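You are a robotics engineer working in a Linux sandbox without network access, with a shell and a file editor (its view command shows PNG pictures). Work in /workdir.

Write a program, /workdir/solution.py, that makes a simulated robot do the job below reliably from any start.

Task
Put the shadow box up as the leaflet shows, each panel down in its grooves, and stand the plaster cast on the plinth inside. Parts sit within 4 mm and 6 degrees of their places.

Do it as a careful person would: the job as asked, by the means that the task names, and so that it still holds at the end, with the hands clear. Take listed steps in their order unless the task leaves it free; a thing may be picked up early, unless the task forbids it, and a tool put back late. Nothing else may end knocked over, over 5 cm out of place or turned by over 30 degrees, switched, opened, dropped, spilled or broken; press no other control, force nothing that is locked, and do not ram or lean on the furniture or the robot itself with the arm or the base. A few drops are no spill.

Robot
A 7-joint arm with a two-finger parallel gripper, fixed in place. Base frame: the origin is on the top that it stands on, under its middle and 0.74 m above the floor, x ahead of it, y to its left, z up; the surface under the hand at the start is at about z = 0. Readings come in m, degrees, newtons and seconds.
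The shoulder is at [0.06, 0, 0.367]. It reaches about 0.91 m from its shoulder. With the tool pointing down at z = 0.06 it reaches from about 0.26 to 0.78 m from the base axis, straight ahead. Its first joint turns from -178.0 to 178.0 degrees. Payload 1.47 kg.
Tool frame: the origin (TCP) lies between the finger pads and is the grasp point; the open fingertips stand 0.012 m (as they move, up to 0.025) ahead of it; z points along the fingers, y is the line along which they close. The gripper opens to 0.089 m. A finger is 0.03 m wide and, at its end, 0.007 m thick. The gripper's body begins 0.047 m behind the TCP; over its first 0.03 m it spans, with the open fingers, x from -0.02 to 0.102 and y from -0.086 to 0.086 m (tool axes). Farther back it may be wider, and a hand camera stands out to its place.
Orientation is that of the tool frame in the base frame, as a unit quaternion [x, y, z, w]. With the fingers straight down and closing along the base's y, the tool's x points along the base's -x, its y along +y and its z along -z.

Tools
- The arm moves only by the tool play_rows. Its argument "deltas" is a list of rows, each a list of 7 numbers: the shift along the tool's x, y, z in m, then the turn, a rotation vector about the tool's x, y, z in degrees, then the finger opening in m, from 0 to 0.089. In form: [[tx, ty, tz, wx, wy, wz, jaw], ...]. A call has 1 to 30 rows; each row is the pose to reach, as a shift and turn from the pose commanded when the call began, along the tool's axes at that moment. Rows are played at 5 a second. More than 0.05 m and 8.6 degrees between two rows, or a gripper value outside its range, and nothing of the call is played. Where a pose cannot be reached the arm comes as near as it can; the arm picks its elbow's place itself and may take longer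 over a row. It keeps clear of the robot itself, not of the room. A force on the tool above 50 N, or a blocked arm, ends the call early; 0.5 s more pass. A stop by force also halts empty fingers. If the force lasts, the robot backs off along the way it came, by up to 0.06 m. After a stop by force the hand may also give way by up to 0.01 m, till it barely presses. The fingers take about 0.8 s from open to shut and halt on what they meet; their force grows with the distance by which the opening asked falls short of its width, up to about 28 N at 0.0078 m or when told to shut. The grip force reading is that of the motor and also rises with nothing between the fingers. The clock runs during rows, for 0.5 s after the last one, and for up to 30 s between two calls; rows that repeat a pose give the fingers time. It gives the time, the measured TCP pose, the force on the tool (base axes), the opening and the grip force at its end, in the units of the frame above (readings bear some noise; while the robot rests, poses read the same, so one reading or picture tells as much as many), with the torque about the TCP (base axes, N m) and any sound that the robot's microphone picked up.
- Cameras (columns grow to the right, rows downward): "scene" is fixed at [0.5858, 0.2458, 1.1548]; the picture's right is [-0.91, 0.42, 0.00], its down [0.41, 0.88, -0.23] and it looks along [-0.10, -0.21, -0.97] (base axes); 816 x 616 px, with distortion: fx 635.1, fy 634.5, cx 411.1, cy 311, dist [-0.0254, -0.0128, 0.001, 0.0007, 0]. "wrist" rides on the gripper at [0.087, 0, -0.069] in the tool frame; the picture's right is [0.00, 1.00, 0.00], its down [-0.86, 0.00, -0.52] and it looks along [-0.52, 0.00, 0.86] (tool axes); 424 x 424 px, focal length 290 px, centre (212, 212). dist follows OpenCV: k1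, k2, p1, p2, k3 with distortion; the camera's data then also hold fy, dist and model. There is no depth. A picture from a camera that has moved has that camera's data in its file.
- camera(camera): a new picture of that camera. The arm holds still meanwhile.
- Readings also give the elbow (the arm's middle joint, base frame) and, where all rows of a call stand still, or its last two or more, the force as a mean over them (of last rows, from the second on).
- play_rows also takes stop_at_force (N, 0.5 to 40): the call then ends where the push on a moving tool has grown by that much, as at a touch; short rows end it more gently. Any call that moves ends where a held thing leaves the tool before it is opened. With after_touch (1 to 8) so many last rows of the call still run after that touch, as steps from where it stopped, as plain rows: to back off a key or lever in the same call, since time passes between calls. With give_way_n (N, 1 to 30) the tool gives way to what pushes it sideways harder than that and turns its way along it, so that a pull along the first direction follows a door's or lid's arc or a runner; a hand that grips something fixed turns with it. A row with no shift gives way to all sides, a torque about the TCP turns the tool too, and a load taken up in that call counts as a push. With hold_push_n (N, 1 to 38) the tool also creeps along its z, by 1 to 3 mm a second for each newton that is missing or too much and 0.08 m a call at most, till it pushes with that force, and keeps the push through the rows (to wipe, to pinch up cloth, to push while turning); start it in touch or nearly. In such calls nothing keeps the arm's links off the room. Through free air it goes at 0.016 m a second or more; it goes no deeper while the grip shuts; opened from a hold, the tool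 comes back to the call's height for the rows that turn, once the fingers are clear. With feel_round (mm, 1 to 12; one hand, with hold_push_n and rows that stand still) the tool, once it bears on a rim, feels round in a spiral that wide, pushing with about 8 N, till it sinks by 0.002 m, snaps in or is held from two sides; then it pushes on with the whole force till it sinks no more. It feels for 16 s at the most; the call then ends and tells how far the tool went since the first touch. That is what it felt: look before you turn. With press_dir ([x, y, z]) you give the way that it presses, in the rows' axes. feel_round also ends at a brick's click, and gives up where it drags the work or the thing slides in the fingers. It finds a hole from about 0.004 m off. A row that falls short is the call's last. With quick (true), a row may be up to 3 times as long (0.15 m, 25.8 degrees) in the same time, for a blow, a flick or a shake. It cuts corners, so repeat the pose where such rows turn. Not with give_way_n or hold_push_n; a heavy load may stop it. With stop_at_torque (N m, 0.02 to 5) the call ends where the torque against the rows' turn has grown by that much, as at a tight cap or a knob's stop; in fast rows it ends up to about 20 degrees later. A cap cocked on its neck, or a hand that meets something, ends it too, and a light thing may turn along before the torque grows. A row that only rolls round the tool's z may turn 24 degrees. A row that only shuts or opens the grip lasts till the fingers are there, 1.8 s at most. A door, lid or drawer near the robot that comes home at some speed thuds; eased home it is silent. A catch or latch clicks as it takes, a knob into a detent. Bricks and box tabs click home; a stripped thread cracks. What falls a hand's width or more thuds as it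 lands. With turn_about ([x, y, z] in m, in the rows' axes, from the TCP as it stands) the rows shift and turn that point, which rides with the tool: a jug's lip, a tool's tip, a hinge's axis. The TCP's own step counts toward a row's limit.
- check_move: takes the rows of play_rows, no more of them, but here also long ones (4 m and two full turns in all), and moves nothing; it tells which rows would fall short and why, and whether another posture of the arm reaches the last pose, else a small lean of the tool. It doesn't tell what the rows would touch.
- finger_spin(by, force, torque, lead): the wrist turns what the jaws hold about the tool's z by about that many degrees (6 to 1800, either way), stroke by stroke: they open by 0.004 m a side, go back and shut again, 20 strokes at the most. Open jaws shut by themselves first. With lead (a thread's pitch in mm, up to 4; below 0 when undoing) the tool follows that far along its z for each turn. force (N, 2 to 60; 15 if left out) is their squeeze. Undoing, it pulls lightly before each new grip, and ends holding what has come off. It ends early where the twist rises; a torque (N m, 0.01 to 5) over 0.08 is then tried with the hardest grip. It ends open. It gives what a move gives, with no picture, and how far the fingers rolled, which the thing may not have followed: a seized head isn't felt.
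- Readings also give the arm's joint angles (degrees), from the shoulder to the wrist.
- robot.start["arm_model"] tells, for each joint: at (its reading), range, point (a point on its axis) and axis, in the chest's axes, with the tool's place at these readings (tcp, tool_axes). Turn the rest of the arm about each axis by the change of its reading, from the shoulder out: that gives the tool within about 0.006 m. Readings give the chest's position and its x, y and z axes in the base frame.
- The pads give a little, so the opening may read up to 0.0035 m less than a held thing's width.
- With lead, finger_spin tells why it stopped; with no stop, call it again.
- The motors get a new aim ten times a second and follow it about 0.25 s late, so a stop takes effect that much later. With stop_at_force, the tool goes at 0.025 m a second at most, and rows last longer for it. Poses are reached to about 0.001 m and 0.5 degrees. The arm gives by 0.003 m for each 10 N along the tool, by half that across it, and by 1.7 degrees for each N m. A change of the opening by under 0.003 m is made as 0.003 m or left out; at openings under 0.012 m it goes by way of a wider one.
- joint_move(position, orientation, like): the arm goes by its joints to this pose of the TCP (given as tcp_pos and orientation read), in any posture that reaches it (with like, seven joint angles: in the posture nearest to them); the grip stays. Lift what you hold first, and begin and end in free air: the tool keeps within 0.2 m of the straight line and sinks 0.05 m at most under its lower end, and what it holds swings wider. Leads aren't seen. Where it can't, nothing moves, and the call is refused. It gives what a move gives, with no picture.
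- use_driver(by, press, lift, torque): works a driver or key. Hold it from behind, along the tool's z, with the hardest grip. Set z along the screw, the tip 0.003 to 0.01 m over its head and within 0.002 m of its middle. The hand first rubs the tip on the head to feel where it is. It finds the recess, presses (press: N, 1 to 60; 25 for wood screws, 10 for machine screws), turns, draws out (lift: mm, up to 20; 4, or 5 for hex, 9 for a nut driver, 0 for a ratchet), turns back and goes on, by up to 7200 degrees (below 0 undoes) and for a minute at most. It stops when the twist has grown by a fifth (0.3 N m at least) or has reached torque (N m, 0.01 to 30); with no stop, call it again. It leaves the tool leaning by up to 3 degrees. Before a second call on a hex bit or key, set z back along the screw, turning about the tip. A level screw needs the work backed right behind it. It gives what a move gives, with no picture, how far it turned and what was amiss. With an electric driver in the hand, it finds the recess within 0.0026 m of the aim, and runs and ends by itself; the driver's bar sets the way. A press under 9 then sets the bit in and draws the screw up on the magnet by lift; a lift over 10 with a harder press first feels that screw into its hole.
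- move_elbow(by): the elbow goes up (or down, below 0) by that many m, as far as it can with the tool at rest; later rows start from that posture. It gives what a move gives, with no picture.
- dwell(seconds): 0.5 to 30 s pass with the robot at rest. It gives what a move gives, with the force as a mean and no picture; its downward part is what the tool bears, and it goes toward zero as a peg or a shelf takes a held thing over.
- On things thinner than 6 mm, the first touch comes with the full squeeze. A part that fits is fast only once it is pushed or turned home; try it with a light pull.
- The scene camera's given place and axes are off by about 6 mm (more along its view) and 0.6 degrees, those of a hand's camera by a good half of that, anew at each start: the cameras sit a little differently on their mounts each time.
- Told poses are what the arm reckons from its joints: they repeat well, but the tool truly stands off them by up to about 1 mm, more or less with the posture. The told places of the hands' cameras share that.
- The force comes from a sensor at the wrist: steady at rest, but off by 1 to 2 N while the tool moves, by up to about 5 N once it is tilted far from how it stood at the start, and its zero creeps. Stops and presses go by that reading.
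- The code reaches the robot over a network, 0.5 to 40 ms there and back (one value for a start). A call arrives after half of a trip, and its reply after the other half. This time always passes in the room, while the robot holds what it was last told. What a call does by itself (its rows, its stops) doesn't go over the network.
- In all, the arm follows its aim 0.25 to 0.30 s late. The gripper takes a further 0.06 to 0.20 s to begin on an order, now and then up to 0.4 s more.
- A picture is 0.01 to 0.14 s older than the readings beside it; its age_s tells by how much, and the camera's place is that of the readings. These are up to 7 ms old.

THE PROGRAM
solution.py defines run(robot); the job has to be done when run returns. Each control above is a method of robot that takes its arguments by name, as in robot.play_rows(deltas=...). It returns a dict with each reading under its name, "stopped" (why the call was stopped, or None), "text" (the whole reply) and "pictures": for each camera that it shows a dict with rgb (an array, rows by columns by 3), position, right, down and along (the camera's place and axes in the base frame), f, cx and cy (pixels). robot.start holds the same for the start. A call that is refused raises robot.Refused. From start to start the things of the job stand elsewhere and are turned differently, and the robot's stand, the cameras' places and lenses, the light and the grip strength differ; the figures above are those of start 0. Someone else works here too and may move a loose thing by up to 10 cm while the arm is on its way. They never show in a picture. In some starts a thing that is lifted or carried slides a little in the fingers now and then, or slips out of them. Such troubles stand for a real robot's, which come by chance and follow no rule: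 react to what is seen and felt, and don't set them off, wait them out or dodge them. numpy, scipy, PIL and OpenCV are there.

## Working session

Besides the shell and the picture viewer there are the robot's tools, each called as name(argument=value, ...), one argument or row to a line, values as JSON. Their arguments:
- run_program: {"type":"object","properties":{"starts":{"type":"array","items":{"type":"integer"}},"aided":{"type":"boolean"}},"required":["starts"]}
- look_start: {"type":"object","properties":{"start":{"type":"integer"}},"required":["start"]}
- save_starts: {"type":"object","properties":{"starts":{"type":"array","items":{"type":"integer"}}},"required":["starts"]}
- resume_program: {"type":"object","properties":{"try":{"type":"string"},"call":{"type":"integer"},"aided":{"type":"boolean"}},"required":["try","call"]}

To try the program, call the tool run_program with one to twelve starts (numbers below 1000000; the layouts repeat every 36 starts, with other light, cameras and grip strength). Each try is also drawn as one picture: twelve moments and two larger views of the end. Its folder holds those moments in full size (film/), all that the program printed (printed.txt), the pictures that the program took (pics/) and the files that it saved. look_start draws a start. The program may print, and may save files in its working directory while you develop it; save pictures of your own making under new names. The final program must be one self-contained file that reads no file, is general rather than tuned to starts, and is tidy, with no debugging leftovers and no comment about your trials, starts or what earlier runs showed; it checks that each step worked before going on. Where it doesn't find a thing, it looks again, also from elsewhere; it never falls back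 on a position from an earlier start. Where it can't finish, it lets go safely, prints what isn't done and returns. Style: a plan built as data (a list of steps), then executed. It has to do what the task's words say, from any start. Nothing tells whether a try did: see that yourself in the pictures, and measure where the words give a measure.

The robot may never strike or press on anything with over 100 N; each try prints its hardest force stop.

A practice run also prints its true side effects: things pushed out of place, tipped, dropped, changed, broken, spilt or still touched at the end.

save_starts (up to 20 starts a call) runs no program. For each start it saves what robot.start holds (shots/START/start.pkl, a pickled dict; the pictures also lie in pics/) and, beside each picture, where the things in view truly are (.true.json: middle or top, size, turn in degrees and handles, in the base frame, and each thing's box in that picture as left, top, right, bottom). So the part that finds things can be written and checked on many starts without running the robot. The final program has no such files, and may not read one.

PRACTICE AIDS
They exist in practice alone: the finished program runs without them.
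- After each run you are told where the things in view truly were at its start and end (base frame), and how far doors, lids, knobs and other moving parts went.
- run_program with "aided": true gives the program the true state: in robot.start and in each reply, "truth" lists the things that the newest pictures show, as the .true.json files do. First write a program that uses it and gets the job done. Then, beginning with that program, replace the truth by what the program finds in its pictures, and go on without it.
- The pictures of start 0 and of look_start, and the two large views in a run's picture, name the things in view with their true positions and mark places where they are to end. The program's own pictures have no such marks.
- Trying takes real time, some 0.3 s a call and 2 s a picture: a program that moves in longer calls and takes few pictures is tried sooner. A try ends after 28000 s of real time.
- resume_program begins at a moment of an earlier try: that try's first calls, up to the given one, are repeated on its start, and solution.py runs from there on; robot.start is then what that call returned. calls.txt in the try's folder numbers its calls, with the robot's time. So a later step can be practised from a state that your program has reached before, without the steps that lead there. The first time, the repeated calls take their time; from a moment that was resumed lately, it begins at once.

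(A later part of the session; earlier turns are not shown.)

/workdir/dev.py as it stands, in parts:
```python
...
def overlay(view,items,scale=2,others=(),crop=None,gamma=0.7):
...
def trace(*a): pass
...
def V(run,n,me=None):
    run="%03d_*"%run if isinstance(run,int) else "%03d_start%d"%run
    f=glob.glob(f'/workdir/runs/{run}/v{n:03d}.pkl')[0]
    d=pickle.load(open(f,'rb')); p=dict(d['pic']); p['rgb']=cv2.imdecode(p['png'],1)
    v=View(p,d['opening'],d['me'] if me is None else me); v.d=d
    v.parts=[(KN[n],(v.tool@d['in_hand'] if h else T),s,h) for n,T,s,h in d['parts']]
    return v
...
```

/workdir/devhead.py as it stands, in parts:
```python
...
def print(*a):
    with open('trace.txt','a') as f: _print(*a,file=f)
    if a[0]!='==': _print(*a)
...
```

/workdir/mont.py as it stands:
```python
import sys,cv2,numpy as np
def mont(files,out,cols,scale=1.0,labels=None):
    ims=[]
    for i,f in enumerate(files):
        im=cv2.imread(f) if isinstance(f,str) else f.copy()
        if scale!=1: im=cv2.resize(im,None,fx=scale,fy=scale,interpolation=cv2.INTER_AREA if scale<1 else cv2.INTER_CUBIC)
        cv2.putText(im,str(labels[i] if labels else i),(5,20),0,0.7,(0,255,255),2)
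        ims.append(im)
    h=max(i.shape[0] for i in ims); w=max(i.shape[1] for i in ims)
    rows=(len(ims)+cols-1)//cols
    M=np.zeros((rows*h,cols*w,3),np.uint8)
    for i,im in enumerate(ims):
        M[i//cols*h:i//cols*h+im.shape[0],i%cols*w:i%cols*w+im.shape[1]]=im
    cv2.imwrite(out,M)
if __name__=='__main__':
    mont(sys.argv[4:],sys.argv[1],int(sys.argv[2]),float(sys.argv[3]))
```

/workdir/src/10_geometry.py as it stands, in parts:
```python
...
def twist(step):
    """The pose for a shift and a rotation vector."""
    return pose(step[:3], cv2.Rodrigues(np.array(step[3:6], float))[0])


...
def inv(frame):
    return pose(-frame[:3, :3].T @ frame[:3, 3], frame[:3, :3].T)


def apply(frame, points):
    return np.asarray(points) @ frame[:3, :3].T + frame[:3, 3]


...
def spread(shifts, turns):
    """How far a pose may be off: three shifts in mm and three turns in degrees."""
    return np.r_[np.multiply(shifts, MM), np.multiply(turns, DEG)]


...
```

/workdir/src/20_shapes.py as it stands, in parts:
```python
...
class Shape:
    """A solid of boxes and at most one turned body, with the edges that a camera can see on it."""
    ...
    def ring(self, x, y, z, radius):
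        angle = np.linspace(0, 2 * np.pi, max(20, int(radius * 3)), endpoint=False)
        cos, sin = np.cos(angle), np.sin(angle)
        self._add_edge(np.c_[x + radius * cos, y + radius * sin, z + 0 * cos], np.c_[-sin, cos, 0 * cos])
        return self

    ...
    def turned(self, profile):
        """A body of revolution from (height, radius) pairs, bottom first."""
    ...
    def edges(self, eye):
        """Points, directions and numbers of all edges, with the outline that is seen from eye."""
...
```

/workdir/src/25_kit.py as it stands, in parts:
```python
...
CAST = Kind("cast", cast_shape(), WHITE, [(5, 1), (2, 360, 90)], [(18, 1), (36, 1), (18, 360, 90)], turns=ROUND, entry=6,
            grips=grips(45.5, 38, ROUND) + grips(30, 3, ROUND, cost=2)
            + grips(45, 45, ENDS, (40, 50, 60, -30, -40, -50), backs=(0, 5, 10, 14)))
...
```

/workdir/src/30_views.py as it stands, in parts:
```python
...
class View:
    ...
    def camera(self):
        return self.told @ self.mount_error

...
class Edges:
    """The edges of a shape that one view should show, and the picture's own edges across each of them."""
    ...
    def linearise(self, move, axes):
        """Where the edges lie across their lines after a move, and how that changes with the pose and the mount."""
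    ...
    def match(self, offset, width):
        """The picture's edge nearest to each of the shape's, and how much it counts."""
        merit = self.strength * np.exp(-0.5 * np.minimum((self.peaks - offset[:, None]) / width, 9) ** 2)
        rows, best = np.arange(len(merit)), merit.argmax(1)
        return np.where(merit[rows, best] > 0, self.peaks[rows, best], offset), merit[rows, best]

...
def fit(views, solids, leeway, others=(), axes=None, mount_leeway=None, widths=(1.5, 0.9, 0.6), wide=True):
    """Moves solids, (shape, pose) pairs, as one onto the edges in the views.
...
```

View /workdir/tmp/a.png

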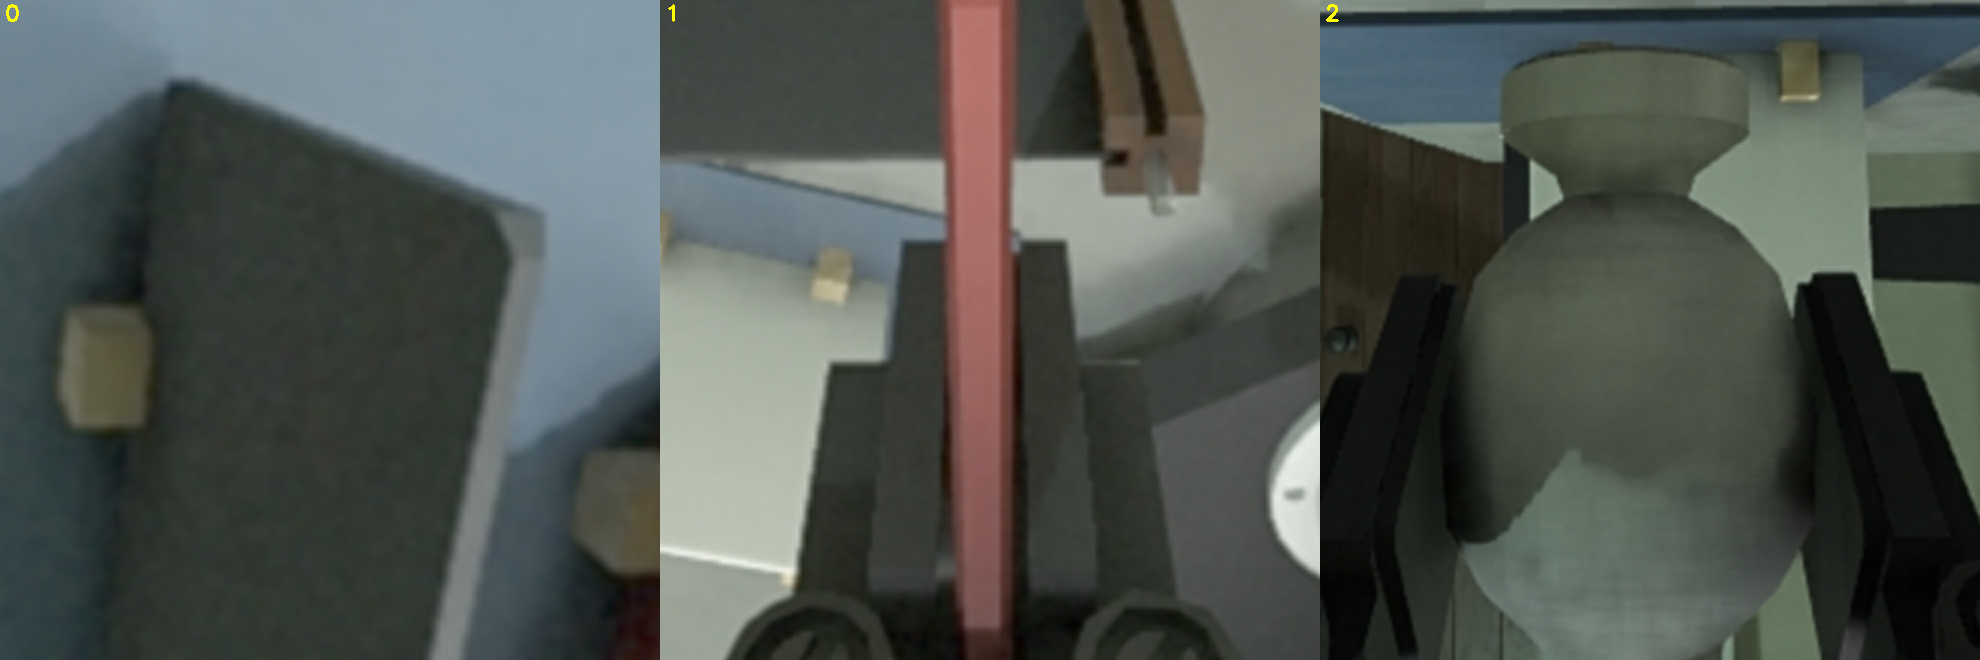

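```bash
cd /workdir; export OMP_NUM_THREADS=1; cat >> dev.py <<'EOF'
def joint_dims(make,x0,groups,leeway,widths=(2.5,1.5,1.0,0.7,0.7),sig=1.0):
    """groups: [(views,T,others)], shared dims"""
    x=np.array(x0,float); Ts=[g[1] for g in groups]; n=len(x); G=len(groups)
    for w in widths:
      for it in range(2):
        H=np.diag(np.r_[np.tile(leeway,G),np.broadcast_to(sig,n)]**-2.); b=np.zeros(len(H)); b[6*G:]=-(x-x0)/np.broadcast_to(sig,n)**2
        sh=make(x); alts=[make(x+0.002*np.eye(n)[k]) for k in range(n)]; sh_=[]
        for g,(views,_,others) in enumerate(groups):
          T=Ts[g]; a_=b_=0
          for v in views:
            e=Edges(v,sh,T,others,max(4,round(3*w)))
            if not len(e.points): continue
            eye=apply(inv(T),v.camera[:3,3]); L=apply(inv(T),e.points)
            off,J=e.linearise(np.eye(4),T); pk,m=e.match(off,w); a_+=(m*e.weights).sum(); b_+=e.weights.sum()
            A=np.zeros((len(off),len(H))); A[:,6*g:6*g+6]=J[:,:6]
            for k,a in enumerate(alts):
                Q=a.edges(eye)[0]; d=(Q[cKDTree(Q).query(L)[1]]-L)/0.002; d[np.linalg.norm(d,axis=1)>0.003]=0
                A[:,6*G+k]=(J[:,:3]*d).sum(1)
            W=m*e.weights/0.5; H+=A.T@(A*W[:,None]); b+=A.T@(W*(pk-off))
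          sh_.append(a_/max(b_,1e-9))
        s=np.linalg.solve(H,b); x=x+s[6*G:]; Ts=[T@twist(s[6*g:6*g+6]) for g,T in enumerate(Ts)]
    return x,Ts,np.array(sh_)
def vnums(run,step,tag):
    t=open('/workdir/runs/%03d_start%d/trace.txt'%run).read().split('== '+step)[1].split('\n== ')[0]
    return sorted({int(l.split()[1][1:]) for l in t.split('\n') if ' '+tag+':' in l})
EOF
cat > t6.py <<'EOF'
from dev import *
x0=np.array([15.3,8,15,7,20,13.5,24,17,30,19.7,42,22.4,48,22.4,55,21.4,68,12,75,9.4,89,14.9,10.8,0.8])
def make(x):
    profile=[(x[23],x[0]),(x[1],x[0]),*x[2:22].reshape(-1,2),(91,x[21])]
    shape = Shape().turned([(z - 91, radius) for z, radius in profile])
    return shape.ring(0,0,0,x[21]).ring(0,0,0,x[22]).ring(0,0,x[1]-91,x[0]).ring(0,0,x[23]-91,x[0])
groups=[]
for r in ((18,53),(16,42),(17,72),(17,46),(18,73),(18,76),(18,77),(18,81)):
    for ns in (vnums(r,'plaster cast','pick')[-2:],vnums(r,'plaster cast','held')[:1]):
        vs=[V(r,n) for n in ns]; T=[T for k,T,s,h in vs[-1].parts if k is CAST][0]
        f=fit(vs,[(CAST.shape,T)],spread((2,2,2),(2,2,.1))); groups.append((vs,f.pose,())); print('%.2f'%f.share,end=' ')
x,Ts,sh=joint_dims(make,x0,groups,spread((1,1,1),(1,1,.01)),sig=1.5); print(); print(x,sh)
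ims=[overlay(g[0][-1],[(make(x),T)],2.2,crop=(100,130,330,424)) for g,T in list(zip(groups,Ts))[:4]]
mont(ims,'tmp/a.png',4)
EOF
python -u t6.py
```

```text
0.65 0.51 0.73 0.55 0.72 0.62 0.65 0.53 0.67 0.56 0.68 0.58 0.75 0.57 0.69 0.60 
[16.05  7.34 14.55  6.58 19.4  14.   23.57 17.52 25.63 19.04 41.17 22.89 53.   22.15 59.04 19.13 68.24 10.93 75.77  9.96 88.06 14.97 10.87  0.06] [0.8  0.77 0.87 0.77 0.84 0.83 0.8  0.7  0.82 0.75 0.86 0.79 0.82 0.75 0.89 0.81]
```

View /workdir/tmp/a.png

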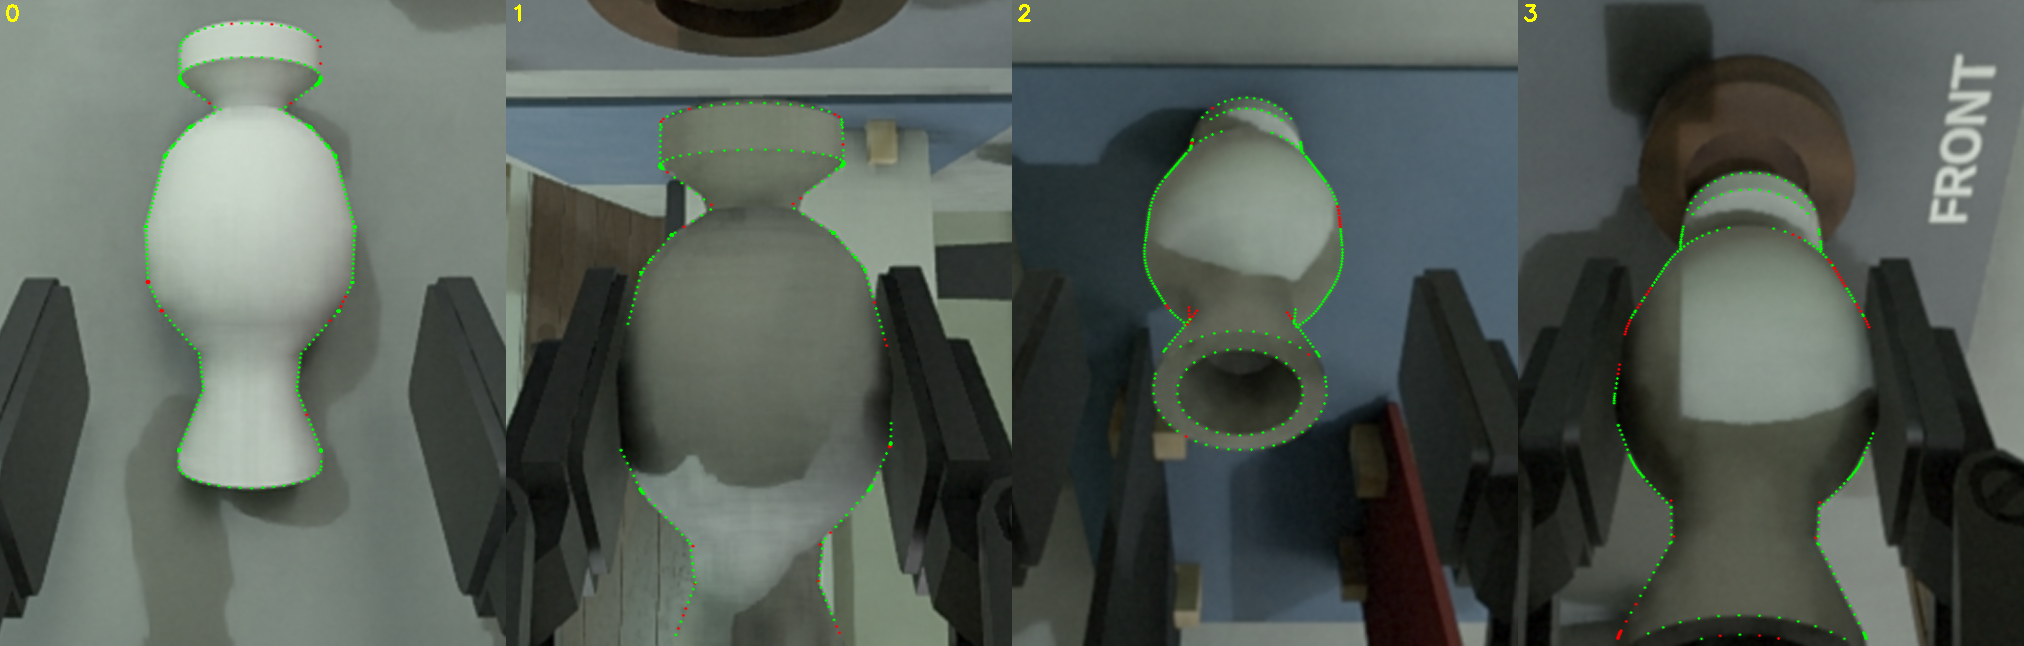

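```bash
cd /workdir && ls && wc -l src/*.py && cat mk.sh ed.py devhead.py && cat src/10_geometry.py src/20_shapes.py src/25_kit.py
```

```text
__pycache__
cam.py
dev.py
devhead.py
ed.py
exp1.py
exp2.py
exp3.py
exp4.py
exphead.py
lib0.py
mk.sh
mont.py
pics
runs
shots
solution.py
src
start0
t1.py
t2.py
t3.py
t3.sh
t4.py
t5.py
t6.py
tmp
tr.py
truthfind.py
   82 src/10_geometry.py
  173 src/20_shapes.py
  156 src/25_kit.py
  195 src/30_views.py
  159 src/35_finder.py
  187 src/40_arm.py
  133 src/50_bench.py
  481 src/60_job.py
 1566 total
#!/bin/sh
cd /workdir; cat src/*.py devhead.py "$@" > solution.py; python -m py_compile solution.py
def sub(f,a,b,cnt=1):
    s=open(f).read(); assert a in s,(f,a); open(f,'w').write(s.replace(a,b,cnt))
def between(f,a,b,new):
    s=open(f).read(); i=s.index(a); j=s.index(b,i) if b else len(s); open(f,'w').write(s[:i]+new+s[j:])
G,S,K,W,F,A,B,J=['src/'+n+'.py' for n in ('10_geometry','20_shapes','25_kit','30_views','35_finder','40_arm','50_bench','60_job')]


import pickle
np.set_printoptions(precision=2,suppress=True,linewidth=200)
_U=spread((1,1,1),(1,1,1))
_N=[0]; _ARM=[None]
def trace(tag,*a):
    out=[]
    for x in a:
        if isinstance(x,Fit): out.append('share %.2f sup %d'%(x.share,x.sought))
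        elif isinstance(x,np.ndarray) and x.shape==(4,4): out.append(str(untwist(x)/_U).replace('  ',' ').replace('  ',' ').replace('  ',' '))
        elif isinstance(x,float): out.append('%.4f'%x)
        else: out.append(str(x).replace('\n','; ')[:330])
    with open('trace.txt','a') as f: _print('  t%.0f v%d %s:'%(_ARM[0].state['time_s'] if _ARM[0] else 0,_N[0]-1,tag),*out,file=f)
import builtins; _print=builtins.print
def print(*a):
    with open('trace.txt','a') as f: _print(*a,file=f)
    if a[0]!='==': _print(*a)
_init=Arm.__init__
def _i(self,robot): _init(self,_Rob(robot)); _ARM[0]=self
Arm.__init__=_i
def _look(self):
    r=self.robot.camera(camera="wrist"); p=r["pictures"]["wrist"]
    v=View(p,self.opening,self.mount_error); ch=v.tool[:3,3]-self.tool[:3,3]; self.bias,self.aim=self.bias+ch,pose(ch)@self.aim
    q={k:w for k,w in p.items() if k!='rgb'}; q['png']=cv2.imencode('.png',np.asarray(p['rgb']))[1]
    J=_JOB[0]
    pickle.dump(dict(pic=q,opening=self.opening,me=self.mount_error.copy(),truth=r.get('truth'),t=self.state['time_s'],
        parts=[(a.kind.name,a.pose,a.step is not None,a is J.held) for a in J.bench.others()],grey=J.bench.grey,in_hand=J.in_hand),open('v%03d.pkl'%_N[0],'wb')); _N[0]+=1
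    T=r.get('truth')
    if T and J.held:
        k=J.held.kind; P=v.tool@J.in_hand; c=apply(P,(k.skin.max(0)+k.skin.min(0))/2)
        t=min(T,key=lambda t:np.linalg.norm(c-t['centre'])); trace('TRUTH',t['name'],(apply(inv(v.tool),t['centre'])-apply(inv(v.tool),c))/MM,t['tilt'])
    return v
Arm.look=_look
_LOG=[]
class _Rob:
    def __init__(s,r): s.r=r; s.start=r.start; s.Refused=r.Refused
    def __getattr__(s,n):
        def f(**k):
            x=getattr(s.r,n)(**k)
            if n!='camera':
                _LOG.append((n,k,{a:b for a,b in x.items() if a not in('pictures','truth')})); pickle.dump(_LOG[-1],open('log.pkl','ab'))
            return x
        return f

_JOB=[None]; _ji=Job.__init__
def _j(self,robot): _ji(self,robot); _JOB[0]=self
Job.__init__=_j
import itertools

import cv2
import numpy as np
from scipy.ndimage import gaussian_filter1d, maximum_filter1d
from scipy.spatial import cKDTree
from scipy.spatial.transform import Rotation

MM = 0.001
DEG = np.pi / 180
UP = np.array([0.0, 0.0, 1.0])


# ---------------------------------------------------------------- poses (4 x 4 matrices)

def pose(place=(0, 0, 0), axes=np.eye(3)):
    result = np.eye(4)
    result[:3, :3] = axes
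    result[:3, 3] = place
    return result


def shift(x=0.0, y=0.0, z=0.0):
    return pose((x, y, z))


def turn(axis, degrees):
    return pose(axes=Rotation.from_euler(axis, degrees, degrees=True).as_matrix())


def twist(step):
    """The pose for a shift and a rotation vector."""
    return pose(step[:3], cv2.Rodrigues(np.array(step[3:6], float))[0])


def untwist(frame):
    return np.r_[frame[:3, 3], Rotation.from_matrix(frame[:3, :3]).as_rotvec()]


def inv(frame):
    return pose(-frame[:3, :3].T @ frame[:3, 3], frame[:3, :3].T)


def apply(frame, points):
    return np.asarray(points) @ frame[:3, :3].T + frame[:3, 3]


def unit(vectors):
    return vectors / (np.linalg.norm(vectors, axis=-1, keepdims=True) + 1e-12)


def heading(vector):
    return np.degrees(np.arctan2(vector[1], vector[0]))


def wrap(degrees):
    return (degrees + 180) % 360 - 180


def tilt(frame):
    return np.degrees(np.arccos(np.clip(frame[2, 2], -1, 1)))


def upright(place, yaw=0.0):
    return pose(place) @ turn("z", yaw)


def hand_pose(place, yaw, lean=0.0):
    """Fingers down, the camera's side towards yaw; a lean raises that side."""
    return upright(place, yaw) @ turn("x", 180) @ turn("y", lean)


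def spread(shifts, turns):
    """How far a pose may be off: three shifts in mm and three turns in degrees."""
    return np.r_[np.multiply(shifts, MM), np.multiply(turns, DEG)]


def apart(first, second, millimetres, degrees):
    """How far two poses differ, in units of this shift and this turn."""
    return np.linalg.norm(untwist(inv(first) @ second) / spread((millimetres,) * 3, (degrees,) * 3))


# ---------------------------------------------------------------- shapes (given in mm, kept in m)

class Shape:
    """A solid of boxes and at most one turned body, with the edges that a camera can see on it."""

    def __init__(self):
        self.boxes = []
        self.profile = self.contour = None
        self.points = np.zeros((0, 3))
        self.tangents = np.zeros((0, 3))
        self.edge_ids = np.zeros(0, int)

    def _add_edge(self, points, tangents):
        self.edge_ids = np.r_[self.edge_ids, np.full(len(points), len(self.points))]
        self.points = np.r_[self.points, points * MM]
        self.tangents = np.r_[self.tangents, np.broadcast_to(unit(tangents), points.shape)]

    def line(self, a, b):
        a, b = np.array(a, float), np.array(b, float)
        length = np.linalg.norm(b - a)
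        count = max(2, int(length / np.clip(length / 12, 0.8, 2.5)))
        margin = min(1.2 / length, 0.35)
        self._add_edge(a + np.linspace(margin, 1 - margin, count)[:, None] * (b - a), b - a)
        return self

    def loop(self, corners, z):
        for a, b in zip(corners, corners[1:] + corners[:1]):
            self.line((*a, z), (*b, z))
        return self

    def ring(self, x, y, z, radius):
        angle = np.linspace(0, 2 * np.pi, max(20, int(radius * 3)), endpoint=False)
        cos, sin = np.cos(angle), np.sin(angle)
        self._add_edge(np.c_[x + radius * cos, y + radius * sin, z + 0 * cos], np.c_[-sin, cos, 0 * cos])
        return self

    def box(self, xs, ys, zs):
        self.boxes.append(np.sort([xs, ys, zs]).T * MM)
        return self

    def prism(self, corners, low, high):
        xs, ys = np.array(corners).T
        for corner in corners:
            self.line((*corner, low), (*corner, high))
        return self.loop(corners, low).loop(corners, high).box((min(xs), max(xs)), (min(ys), max(ys)), (low, high))

    def turned(self, profile):
        """A body of revolution from (height, radius) pairs, bottom first."""
        self.profile = np.array(profile, float) * MM
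        slopes = np.diff(self.profile[:, 1]) / np.diff(self.profile[:, 0])
        heights = np.arange(self.profile[0, 0] + MM, self.profile[-1, 0] - MM / 2, MM)
        self.contour = [(z, slopes[np.searchsorted(self.profile[:, 0], z) - 1]) for z in heights]
        for z, below, above in zip(self.profile[1:, 0], slopes, slopes[1:]):
            self.contour += [(z, slope) for slope in np.arange(above, below, 0.03)]
        return self

    def radius(self, z):
        return np.interp(z, *self.profile.T, left=-1, right=-1)

    def edges(self, eye):
        """Points, directions and numbers of all edges, with the outline that is seen from eye."""
        if self.profile is None:
            return self.points, self.tangents, self.edge_ids
        z, slope = np.transpose(self.contour)
        radius = self.radius(z)
        cos = (radius + slope * (eye[2] - z)) / (np.hypot(eye[0], eye[1]) + 1e-9)
        z, radius, slope, cos = (np.tile(v[abs(cos) < 0.98], 2) for v in (z, radius, slope, cos))
        side = np.repeat([1, -1], len(z) // 2)
        angle = np.arctan2(eye[1], eye[0]) + side * np.arccos(cos)
        points = np.c_[radius * np.cos(angle), radius * np.sin(angle), z]
        tangents = unit(np.cross(np.c_[np.cos(angle), np.sin(angle), -slope], eye - points))
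        return np.r_[self.points, points], np.r_[self.tangents, tangents], np.r_[self.edge_ids, side - 2]

    def entry(self, eye, rays, grow=0.0):
        """After how many of their lengths the rays from eye meet one of the boxes."""
        steps = 1 / np.where(abs(rays) < 1e-9, 1e-9, rays).T
        nearest = np.full(len(rays), np.inf)
        for low, high in self.boxes:
            a, b = (low - grow - eye)[:, None] * steps, (high + grow - eye)[:, None] * steps
            enter, leave = np.minimum(a, b).max(0), np.maximum(a, b).min(0)
            nearest = np.where((enter < leave) & (leave > 0), np.minimum(nearest, enter), nearest)
        return nearest

    def hides(self, eye, points, grow=-0.1 * MM):
        """Which of the points lie behind this solid, seen from eye."""
        rays = points - eye
        hidden = self.entry(eye, rays, grow) < 1
        if self.profile is not None:
            way = unit(-rays)
            nearest = ((self.profile[:, 0].mean() * UP - points) * way).sum(1)
            reach = np.maximum(nearest[:, None] + np.arange(-50, 50, 1.5) * MM, 0)
            path = points[:, None] + reach[..., None] * way[:, None]
            inside = np.hypot(path[..., 0], path[..., 1]) < self.radius(path[..., 2]) + 3 * min(grow, 0) + max(grow, 0)
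            inside &= (path[..., 2] > self.profile[0, 0] - grow) & (path[..., 2] < self.profile[-1, 0] + grow)
            hidden |= inside.any(1)
        return hidden

    def distance(self, points):
        """How far each point lies outside this solid (below 0: inside)."""
        gaps = [np.maximum(low - points, points - high) for low, high in self.boxes]
        if self.profile is not None:
            (low, _), (high, _), z = self.profile[0], self.profile[-1], points[:, 2]
            gaps.append(np.c_[np.hypot(*points[:, :2].T) - np.interp(z, *self.profile.T), np.maximum(low - z, z - high)])
        return np.min([np.linalg.norm(np.maximum(gap, 0), axis=1) + np.minimum(gap.max(1), 0) for gap in gaps], 0)

    def bounds(self):
        corners = [corner for box in self.boxes for corner in box]
        if self.profile is not None:
            corners += [(side * radius, side * radius, z) for z, radius in self.profile for side in (1, -1)]
        return np.min(corners, 0), np.max(corners, 0)

    def creases(self):
        """Pieces of the main body's convex edges: their middles, their runs and the normals on either side."""
        if self.profile is None:
            low, high = self.boxes[0]
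            corners = ((high[0], high[1]), (low[0], high[1]), (low[0], low[1]), (high[0], low[1]))
            levels = np.array([[(*corner, z) for corner in corners] for z in (low[2], high[2])])
        else:
            angles = np.arange(0, 360, 24) * DEG
            levels = np.array([np.c_[r * np.cos(angles), r * np.sin(angles), z + 0 * angles] for z, r in self.profile])
        around, upward = np.roll(levels, -1, 1) - levels, np.diff(levels, axis=0)
        faces = unit(np.cross(around[:-1], upward))
        cap = np.broadcast_to(UP, faces[:1].shape)
        capped = np.r_[-cap, faces, cap]
        edges = np.r_[np.stack([levels, around, capped[1:], capped[:-1]], 2),
                      np.stack([levels[:-1], upward, np.roll(faces, 1, 1), faces], 2)].reshape(-1, 4, 3)
        piece = max(0.016, np.linalg.norm(edges[:, 1], axis=1).max() / 7)
        pieces = []
        for start, run, first, second in edges:
            count = int(np.ceil(np.linalg.norm(run) / piece))
            if np.cross(first, second) @ run > 0:
                pieces += [(start + (i + 0.5) / count * run, run / count, first, second) for i in range(count)]
        return np.array(pieces, np.float32).transpose(1, 0, 2)

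    def skin(self):
        """Points all over the surface."""
        parts = []
        for low, high in self.boxes:
            step = max(5 * MM, (high - low).max() / 35)
            ticks = [np.linspace(a, b, int((b - a) / step) + 2) for a, b in zip(low, high)]
            grid = np.stack(np.meshgrid(*ticks), -1).reshape(-1, 3)
            parts.append(grid[((grid == low) | (grid == high)).any(1)])
        if self.profile is not None:
            z, angle = np.meshgrid(np.linspace(*self.profile[[0, -1], 0], 16), np.arange(0, 360, 15) * DEG)
            parts.append(np.stack([self.radius(z) * np.cos(angle), self.radius(z) * np.sin(angle), z], -1).reshape(-1, 3))
        return np.concatenate(parts)


def rectangle(length, width, x=0.0, y=0.0):
    return [(x + i * length / 2, y + j * width / 2) for i, j in ((1, 1), (-1, 1), (-1, -1), (1, -1))]


def fingertip(opening):
    """How far the fingertips stand ahead of the TCP."""
    return np.interp(opening, [0.0, 0.025, 0.05, 0.07, 0.089], [0.025, 0.0248, 0.0228, 0.019, 0.012])


def hand_shape(opening):
    """Fingers, linkage, body, camera and wrist, in the tool's frame."""
    half, tip = opening / MM / 2, fingertip(opening) / MM
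    link = np.interp(half, [2, 12.5, 25, 44.5], [56, 65, 75, 87])
    hand = Shape()
    for side in (1, -1):
        hand.box((-16, 16), (side * half, side * (half + 7)), (tip - 42, tip))
        hand.box((-10, 10), (side * half, side * (half + 13)), (tip - 44, tip - 9))
        hand.box((-16, 16), (side * (half + 3), side * (half + 20)), (tip - 75, tip - 42))
        hand.box((-16, 16), (side * (half + 3), side * (half + link + 20) / 2), (tip - 75, tip - 51))
        hand.box((-16, 16), (side * 20, side * link), (-100, tip - 59))
    hand.box((-26, 26), (-55, 55), (-85, -47)).box((-33, 33), (-55, 55), (-125, -85))
    hand.box((-45, 45), (-58, 58), (-260, -125)).box((-59, -30), (-22, 22), (-128, -82))
    return hand.box((76, 115), (-18, 18), (-108, -64)).box((30, 80), (-8, 8), (-132, -92))


# ---------------------------------------------------------------- the kit

SOCKET_X, SOCKET_Y = 110, 72
FLOOR_TOP = 18 * MM
POST_LENGTH, TENON, PIN = 150, 14, 20
PANEL_HEIGHT = 149
PIVOT_Y = -12


def floor_shape():
    """Origin in the middle of the top face; the front is towards -y."""
    shape = Shape().prism(rectangle(256, 180), -18, 0).ring(0, PIVOT_Y, 9, 2.9)
    for x, y in rectangle(2 * SOCKET_X, 2 * SOCKET_Y):
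        shape.loop(rectangle(15, 15, x, y), 0)
    return shape


def post_shape(corner):
    """Origin at the foot of the pin; one groove faces -y and a corner post's second one +x."""
    w, g, d = 11.9, 2.75, 6
    outline = [(w, w), (-w, w), (-w, -w), (-g, -w), (-g, -d), (g, -d), (g, -w), (w, -w)]
    if corner:
        outline += [(w, -g), (d, -g), (d, g), (w, g)]
    shape = Shape().prism(outline, -POST_LENGTH, 0).ring(0, 0, PIN, 1.9)
    return shape.box((-2.5, 2.5), (-2.5, 2.5), (0, PIN - 0.5)).prism(rectangle(14, 14), -POST_LENGTH - TENON, -POST_LENGTH)


def panel_shape(length):
    """Origin in the middle of the top edge."""
    return Shape().prism(rectangle(length, 4), -PANEL_HEIGHT, 0)


def plate_shape(length, width, thickness, hole_x, hole_y):
    """Origin in the middle of the top face."""
    shape = Shape().prism(rectangle(length, width), -thickness, 0)
    return shape.ring(hole_x, hole_y, 0, 3.6).ring(-hole_x, hole_y, 0, 3.6)


def plinth_shape():
    """Origin in the middle of the top."""
    return Shape().turned([(-21.4, 29), (-1, 29)]).ring(0, 0, -1, 29).ring(0, 0, -21.2, 29).ring(0, 0, 0, 16.6)


def cast_shape():
    """Origin in the middle of the mouth."""
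    profile = [(0, 15.3), (8, 15.3), (15, 7), (20, 13.5), (24, 17), (30, 19.7), (42, 22.2), (48, 22.2), (55, 21.4),
               (68, 12), (75, 9.4), (89, 14.9), (91, 14.9)]
    shape = Shape().turned([(z - 91, radius) for z, radius in profile])
    return shape.ring(0, 0, 0, 14.9).ring(0, 0, 0, 10.8).ring(0, 0, -83, 15.3).ring(0, 0, -91, 15.3)


class Kind:
    """A sort of thing: how it looks, how it may stand or lie, how it is held and how it goes into its place.

    colour gives the ranges of redness, blueness and lightness against the room's grey.
    rests are the ways in which it is laid out and falls those in which it may land, each as
    (height of its lowest point in mm, range of yaws, turn about its x, turn about its y).
    twins are the turns about its z that leave its outline the same, and turns those that leave it wholly the same.
    grips are (pose of the tool on the part, width between the pads, cost).
    entry is how far it travels from first meeting its seat till it is home; gap is the fingers' room beside it."""

    def __init__(self, name, shape, colour=(), rests=(), falls=(), twins=(0,), turns=(0,), grips=(), entry=0, gap=8):
        self.name, self.shape, self.colour = name, shape, np.array(colour)
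        self.grips, self.entry, self.gap = grips, entry * MM, gap * MM
        self.twins, self.turns = ([turn("z", degrees) for degrees in spins] for spins in (twins, turns))
        self.skin, self.creases = shape.skin(), shape.creases()
        outline = self.creases[0].astype(float)
        self.middle = (outline.min(0) + outline.max(0)) / 2
        self.core = self.middle + 0.6 * (outline[np.linspace(0, len(outline) - 1, 12).astype(int)] - self.middle)
        self.rests, self.falls = ([self._lying(*way) for way in ways] for ways in (rests, falls))

    def _lying(self, base, yaws, about_x=0, about_y=0):
        frame = turn("x", about_x) @ turn("y", about_y) @ pose(-self.middle)
        return shift(z=base * MM - apply(frame, self.skin)[:, 2].min()) @ frame, yaws


def grips(width, depth, yaws, leans=(0,), asides=(0,), backs=(0,), cost=0.0):
    """Grips with the TCP depth mm under the part's origin, aside mm towards the camera and back mm less deep."""
    return [(turn("z", yaw) @ hand_pose((aside * MM, 0, -depth * MM), 0, lean) @ shift(z=-back * MM), width * MM,
             cost + abs(lean) / 30 + (lean < 0) * 0.5 + abs(back - backs[0]) / 4 + abs(aside - asides[0]) / 25)
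            for yaw in yaws for lean in leans for aside in asides for back in backs]


ROUND, SQUARE, ENDS = range(0, 360, 15), range(0, 360, 90), (0, 180)
LEANS = range(18, 80, 12)
LIGHT_WOOD = (0.12, 0.4), (-0.45, -0.15), (-0.8, 0.5)
DARK_WOOD = (0.1, 0.5), (-0.35, -0.03), (-1.9, -0.5)
WHITE = (-0.06, 0.2), (-0.08, 0.06), (-1.1, 1.0)


def post_kind(name, corner, colour):
    return Kind(name, post_shape(corner), colour, [(7, 90)],
                [(3, 180, 90), (18, 180, 90)] + [(4, 360, lean) for lean in LEANS], twins=SQUARE, entry=TENON,
                grips=grips(24, 15, SQUARE, (0, 12, 22, 30)) + grips(24, 30, SQUARE, (45, -45), backs=(20, 24, 28), cost=4))


def panel_kind(name, length, colour, aside=0):
    falls = [(4, 180, 90), (18, 180, 90), (24, 180)] + [(4, 360, lean, side) for lean in LEANS for side in (0, 90)]
    return Kind(name, panel_shape(length), colour, [(8, 180)], falls, turns=ENDS, entry=POST_LENGTH, gap=12,
                grips=grips(4, 20, ENDS, asides=[aside, *np.linspace(-1, 1, 7) * (length / 2 - 24)]))


def plate_falls():
    return [(2, 180), (18, 180), (176, 180), (4, 180, 90)] + [(6, 360, 0, lean) for lean in LEANS]


STAND = Kind("robot's stand", Shape().box((-145, 142), (-125, 215), (0, 75)).box((-60, 60), (-60, 60), (0, 400)))
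RACK = Kind("rack", Shape().box((-118, 118), (-16, 16), (6, 21)))
HOLDER = Kind("holder", Shape().box((-8, 8), (-13, 13), (6, 28)))
LEAFLET = Kind("leaflet", Shape().prism(rectangle(420, 2), -297, 0), ((-0.08, 0.05), (-0.08, 0.06), (0.05, 1.0)),
               [(5, 360, 30)])
FLOOR = Kind("stage floor", floor_shape(), ((-0.05, 0.03), (0.035, 0.14), (-0.7, 0.05)), [(0, 180)], twins=ENDS)
CORNER_POST = post_kind("corner post", True, DARK_WOOD)
END_POST = post_kind("end post", False, LIGHT_WOOD)
PLINTH = Kind("plinth", plinth_shape(), ((0.08, 0.45), (-0.3, 0.0), (-1.5, -0.15)), [(4, 1)], [(22, 1), (4, 180, 90)],
              turns=ROUND, entry=9, grips=grips(58, -2, ROUND, backs=(0, 3)) + grips(58, 11, ROUND, (15, 30, 45), backs=(15, 19), cost=1))
CAST = Kind("cast", cast_shape(), WHITE, [(5, 1), (2, 360, 90)], [(18, 1), (36, 1), (18, 360, 90)], turns=ROUND, entry=6,
            grips=grips(45.5, 38, ROUND) + grips(30, 3, ROUND, cost=2)
            + grips(45, 45, ENDS, (40, 50, 60, -30, -40, -50), backs=(0, 5, 10, 14)))
BACK_PANEL = panel_kind("back panel", 206, ((-0.14, 0.06), (-0.14, 0.1), (-3.0, -0.95)), aside=35)
RED_PANEL = panel_kind("red panel", 130, ((0.4, 1.5), (-0.25, 0.25), (-3.0, 0.0)))
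WHITE_PANEL = panel_kind("white panel", 130, WHITE)
RAIL = Kind("tie rail", plate_shape(168, 24, 10, SOCKET_Y, 0), ((0.12, 0.35), (-0.4, -0.15), (-0.4, 0.6)),
            [(4, 180)], plate_falls(), turns=ENDS, entry=PIN, gap=6,
            grips=grips(24, -17, ENDS, asides=(0, 15, -15, 30, -30, 45, -45, 60, -60), backs=(0, 2, 4)))
ROOF = Kind("roof shade", plate_shape(244, 56, 6, SOCKET_X, 16), ((-0.05, 0.03), (0.02, 0.1), (-1.2, -0.35)),
            [(14, 180)], plate_falls(), twins=ENDS, entry=PIN - 10,
            grips=grips(56, -11, ENDS, asides=(25, 0), backs=(0, 3, 6, 8)))
PANELS = RED_PANEL, BACK_PANEL, WHITE_PANEL
POSTS = END_POST, CORNER_POST
KIT = [*PANELS, END_POST, END_POST, CORNER_POST, CORNER_POST, ROOF, RAIL, RAIL, PLINTH, CAST]


class Step:
    """One part to be fitted; its place is given in the floor's frame, in mm and degrees."""

    def __init__(self, name, kind, x, y, z, yaw):
        self.name, self.kind, self.place = name, kind, upright(np.array([x, y, z]) * MM, yaw)


PLAN = [
    Step("back left post", CORNER_POST, -SOCKET_X, SOCKET_Y, POST_LENGTH, 0),
    Step("back right post", CORNER_POST, SOCKET_X, SOCKET_Y, POST_LENGTH, -90),
    Step("front left post", END_POST, -SOCKET_X, -SOCKET_Y, POST_LENGTH, 180),
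    Step("front right post", END_POST, SOCKET_X, -SOCKET_Y, POST_LENGTH, 180),
    Step("plinth", PLINTH, 0, PIVOT_Y, 22, 0),
    Step("plaster cast", CAST, 0, PIVOT_Y, 22 - 6 + 91, 0),
    Step("back panel", BACK_PANEL, 0, SOCKET_Y, PANEL_HEIGHT, 0),
    Step("red panel", RED_PANEL, -SOCKET_X, 0, PANEL_HEIGHT, 90),
    Step("white panel", WHITE_PANEL, SOCKET_X, 0, PANEL_HEIGHT, 90),
    Step("left tie rail", RAIL, -SOCKET_X, 0, POST_LENGTH + 10, 90),
    Step("right tie rail", RAIL, SOCKET_X, 0, POST_LENGTH + 10, 90),
    Step("roof shade", ROOF, 0, SOCKET_Y - 16, POST_LENGTH + 16, 0),
]
```

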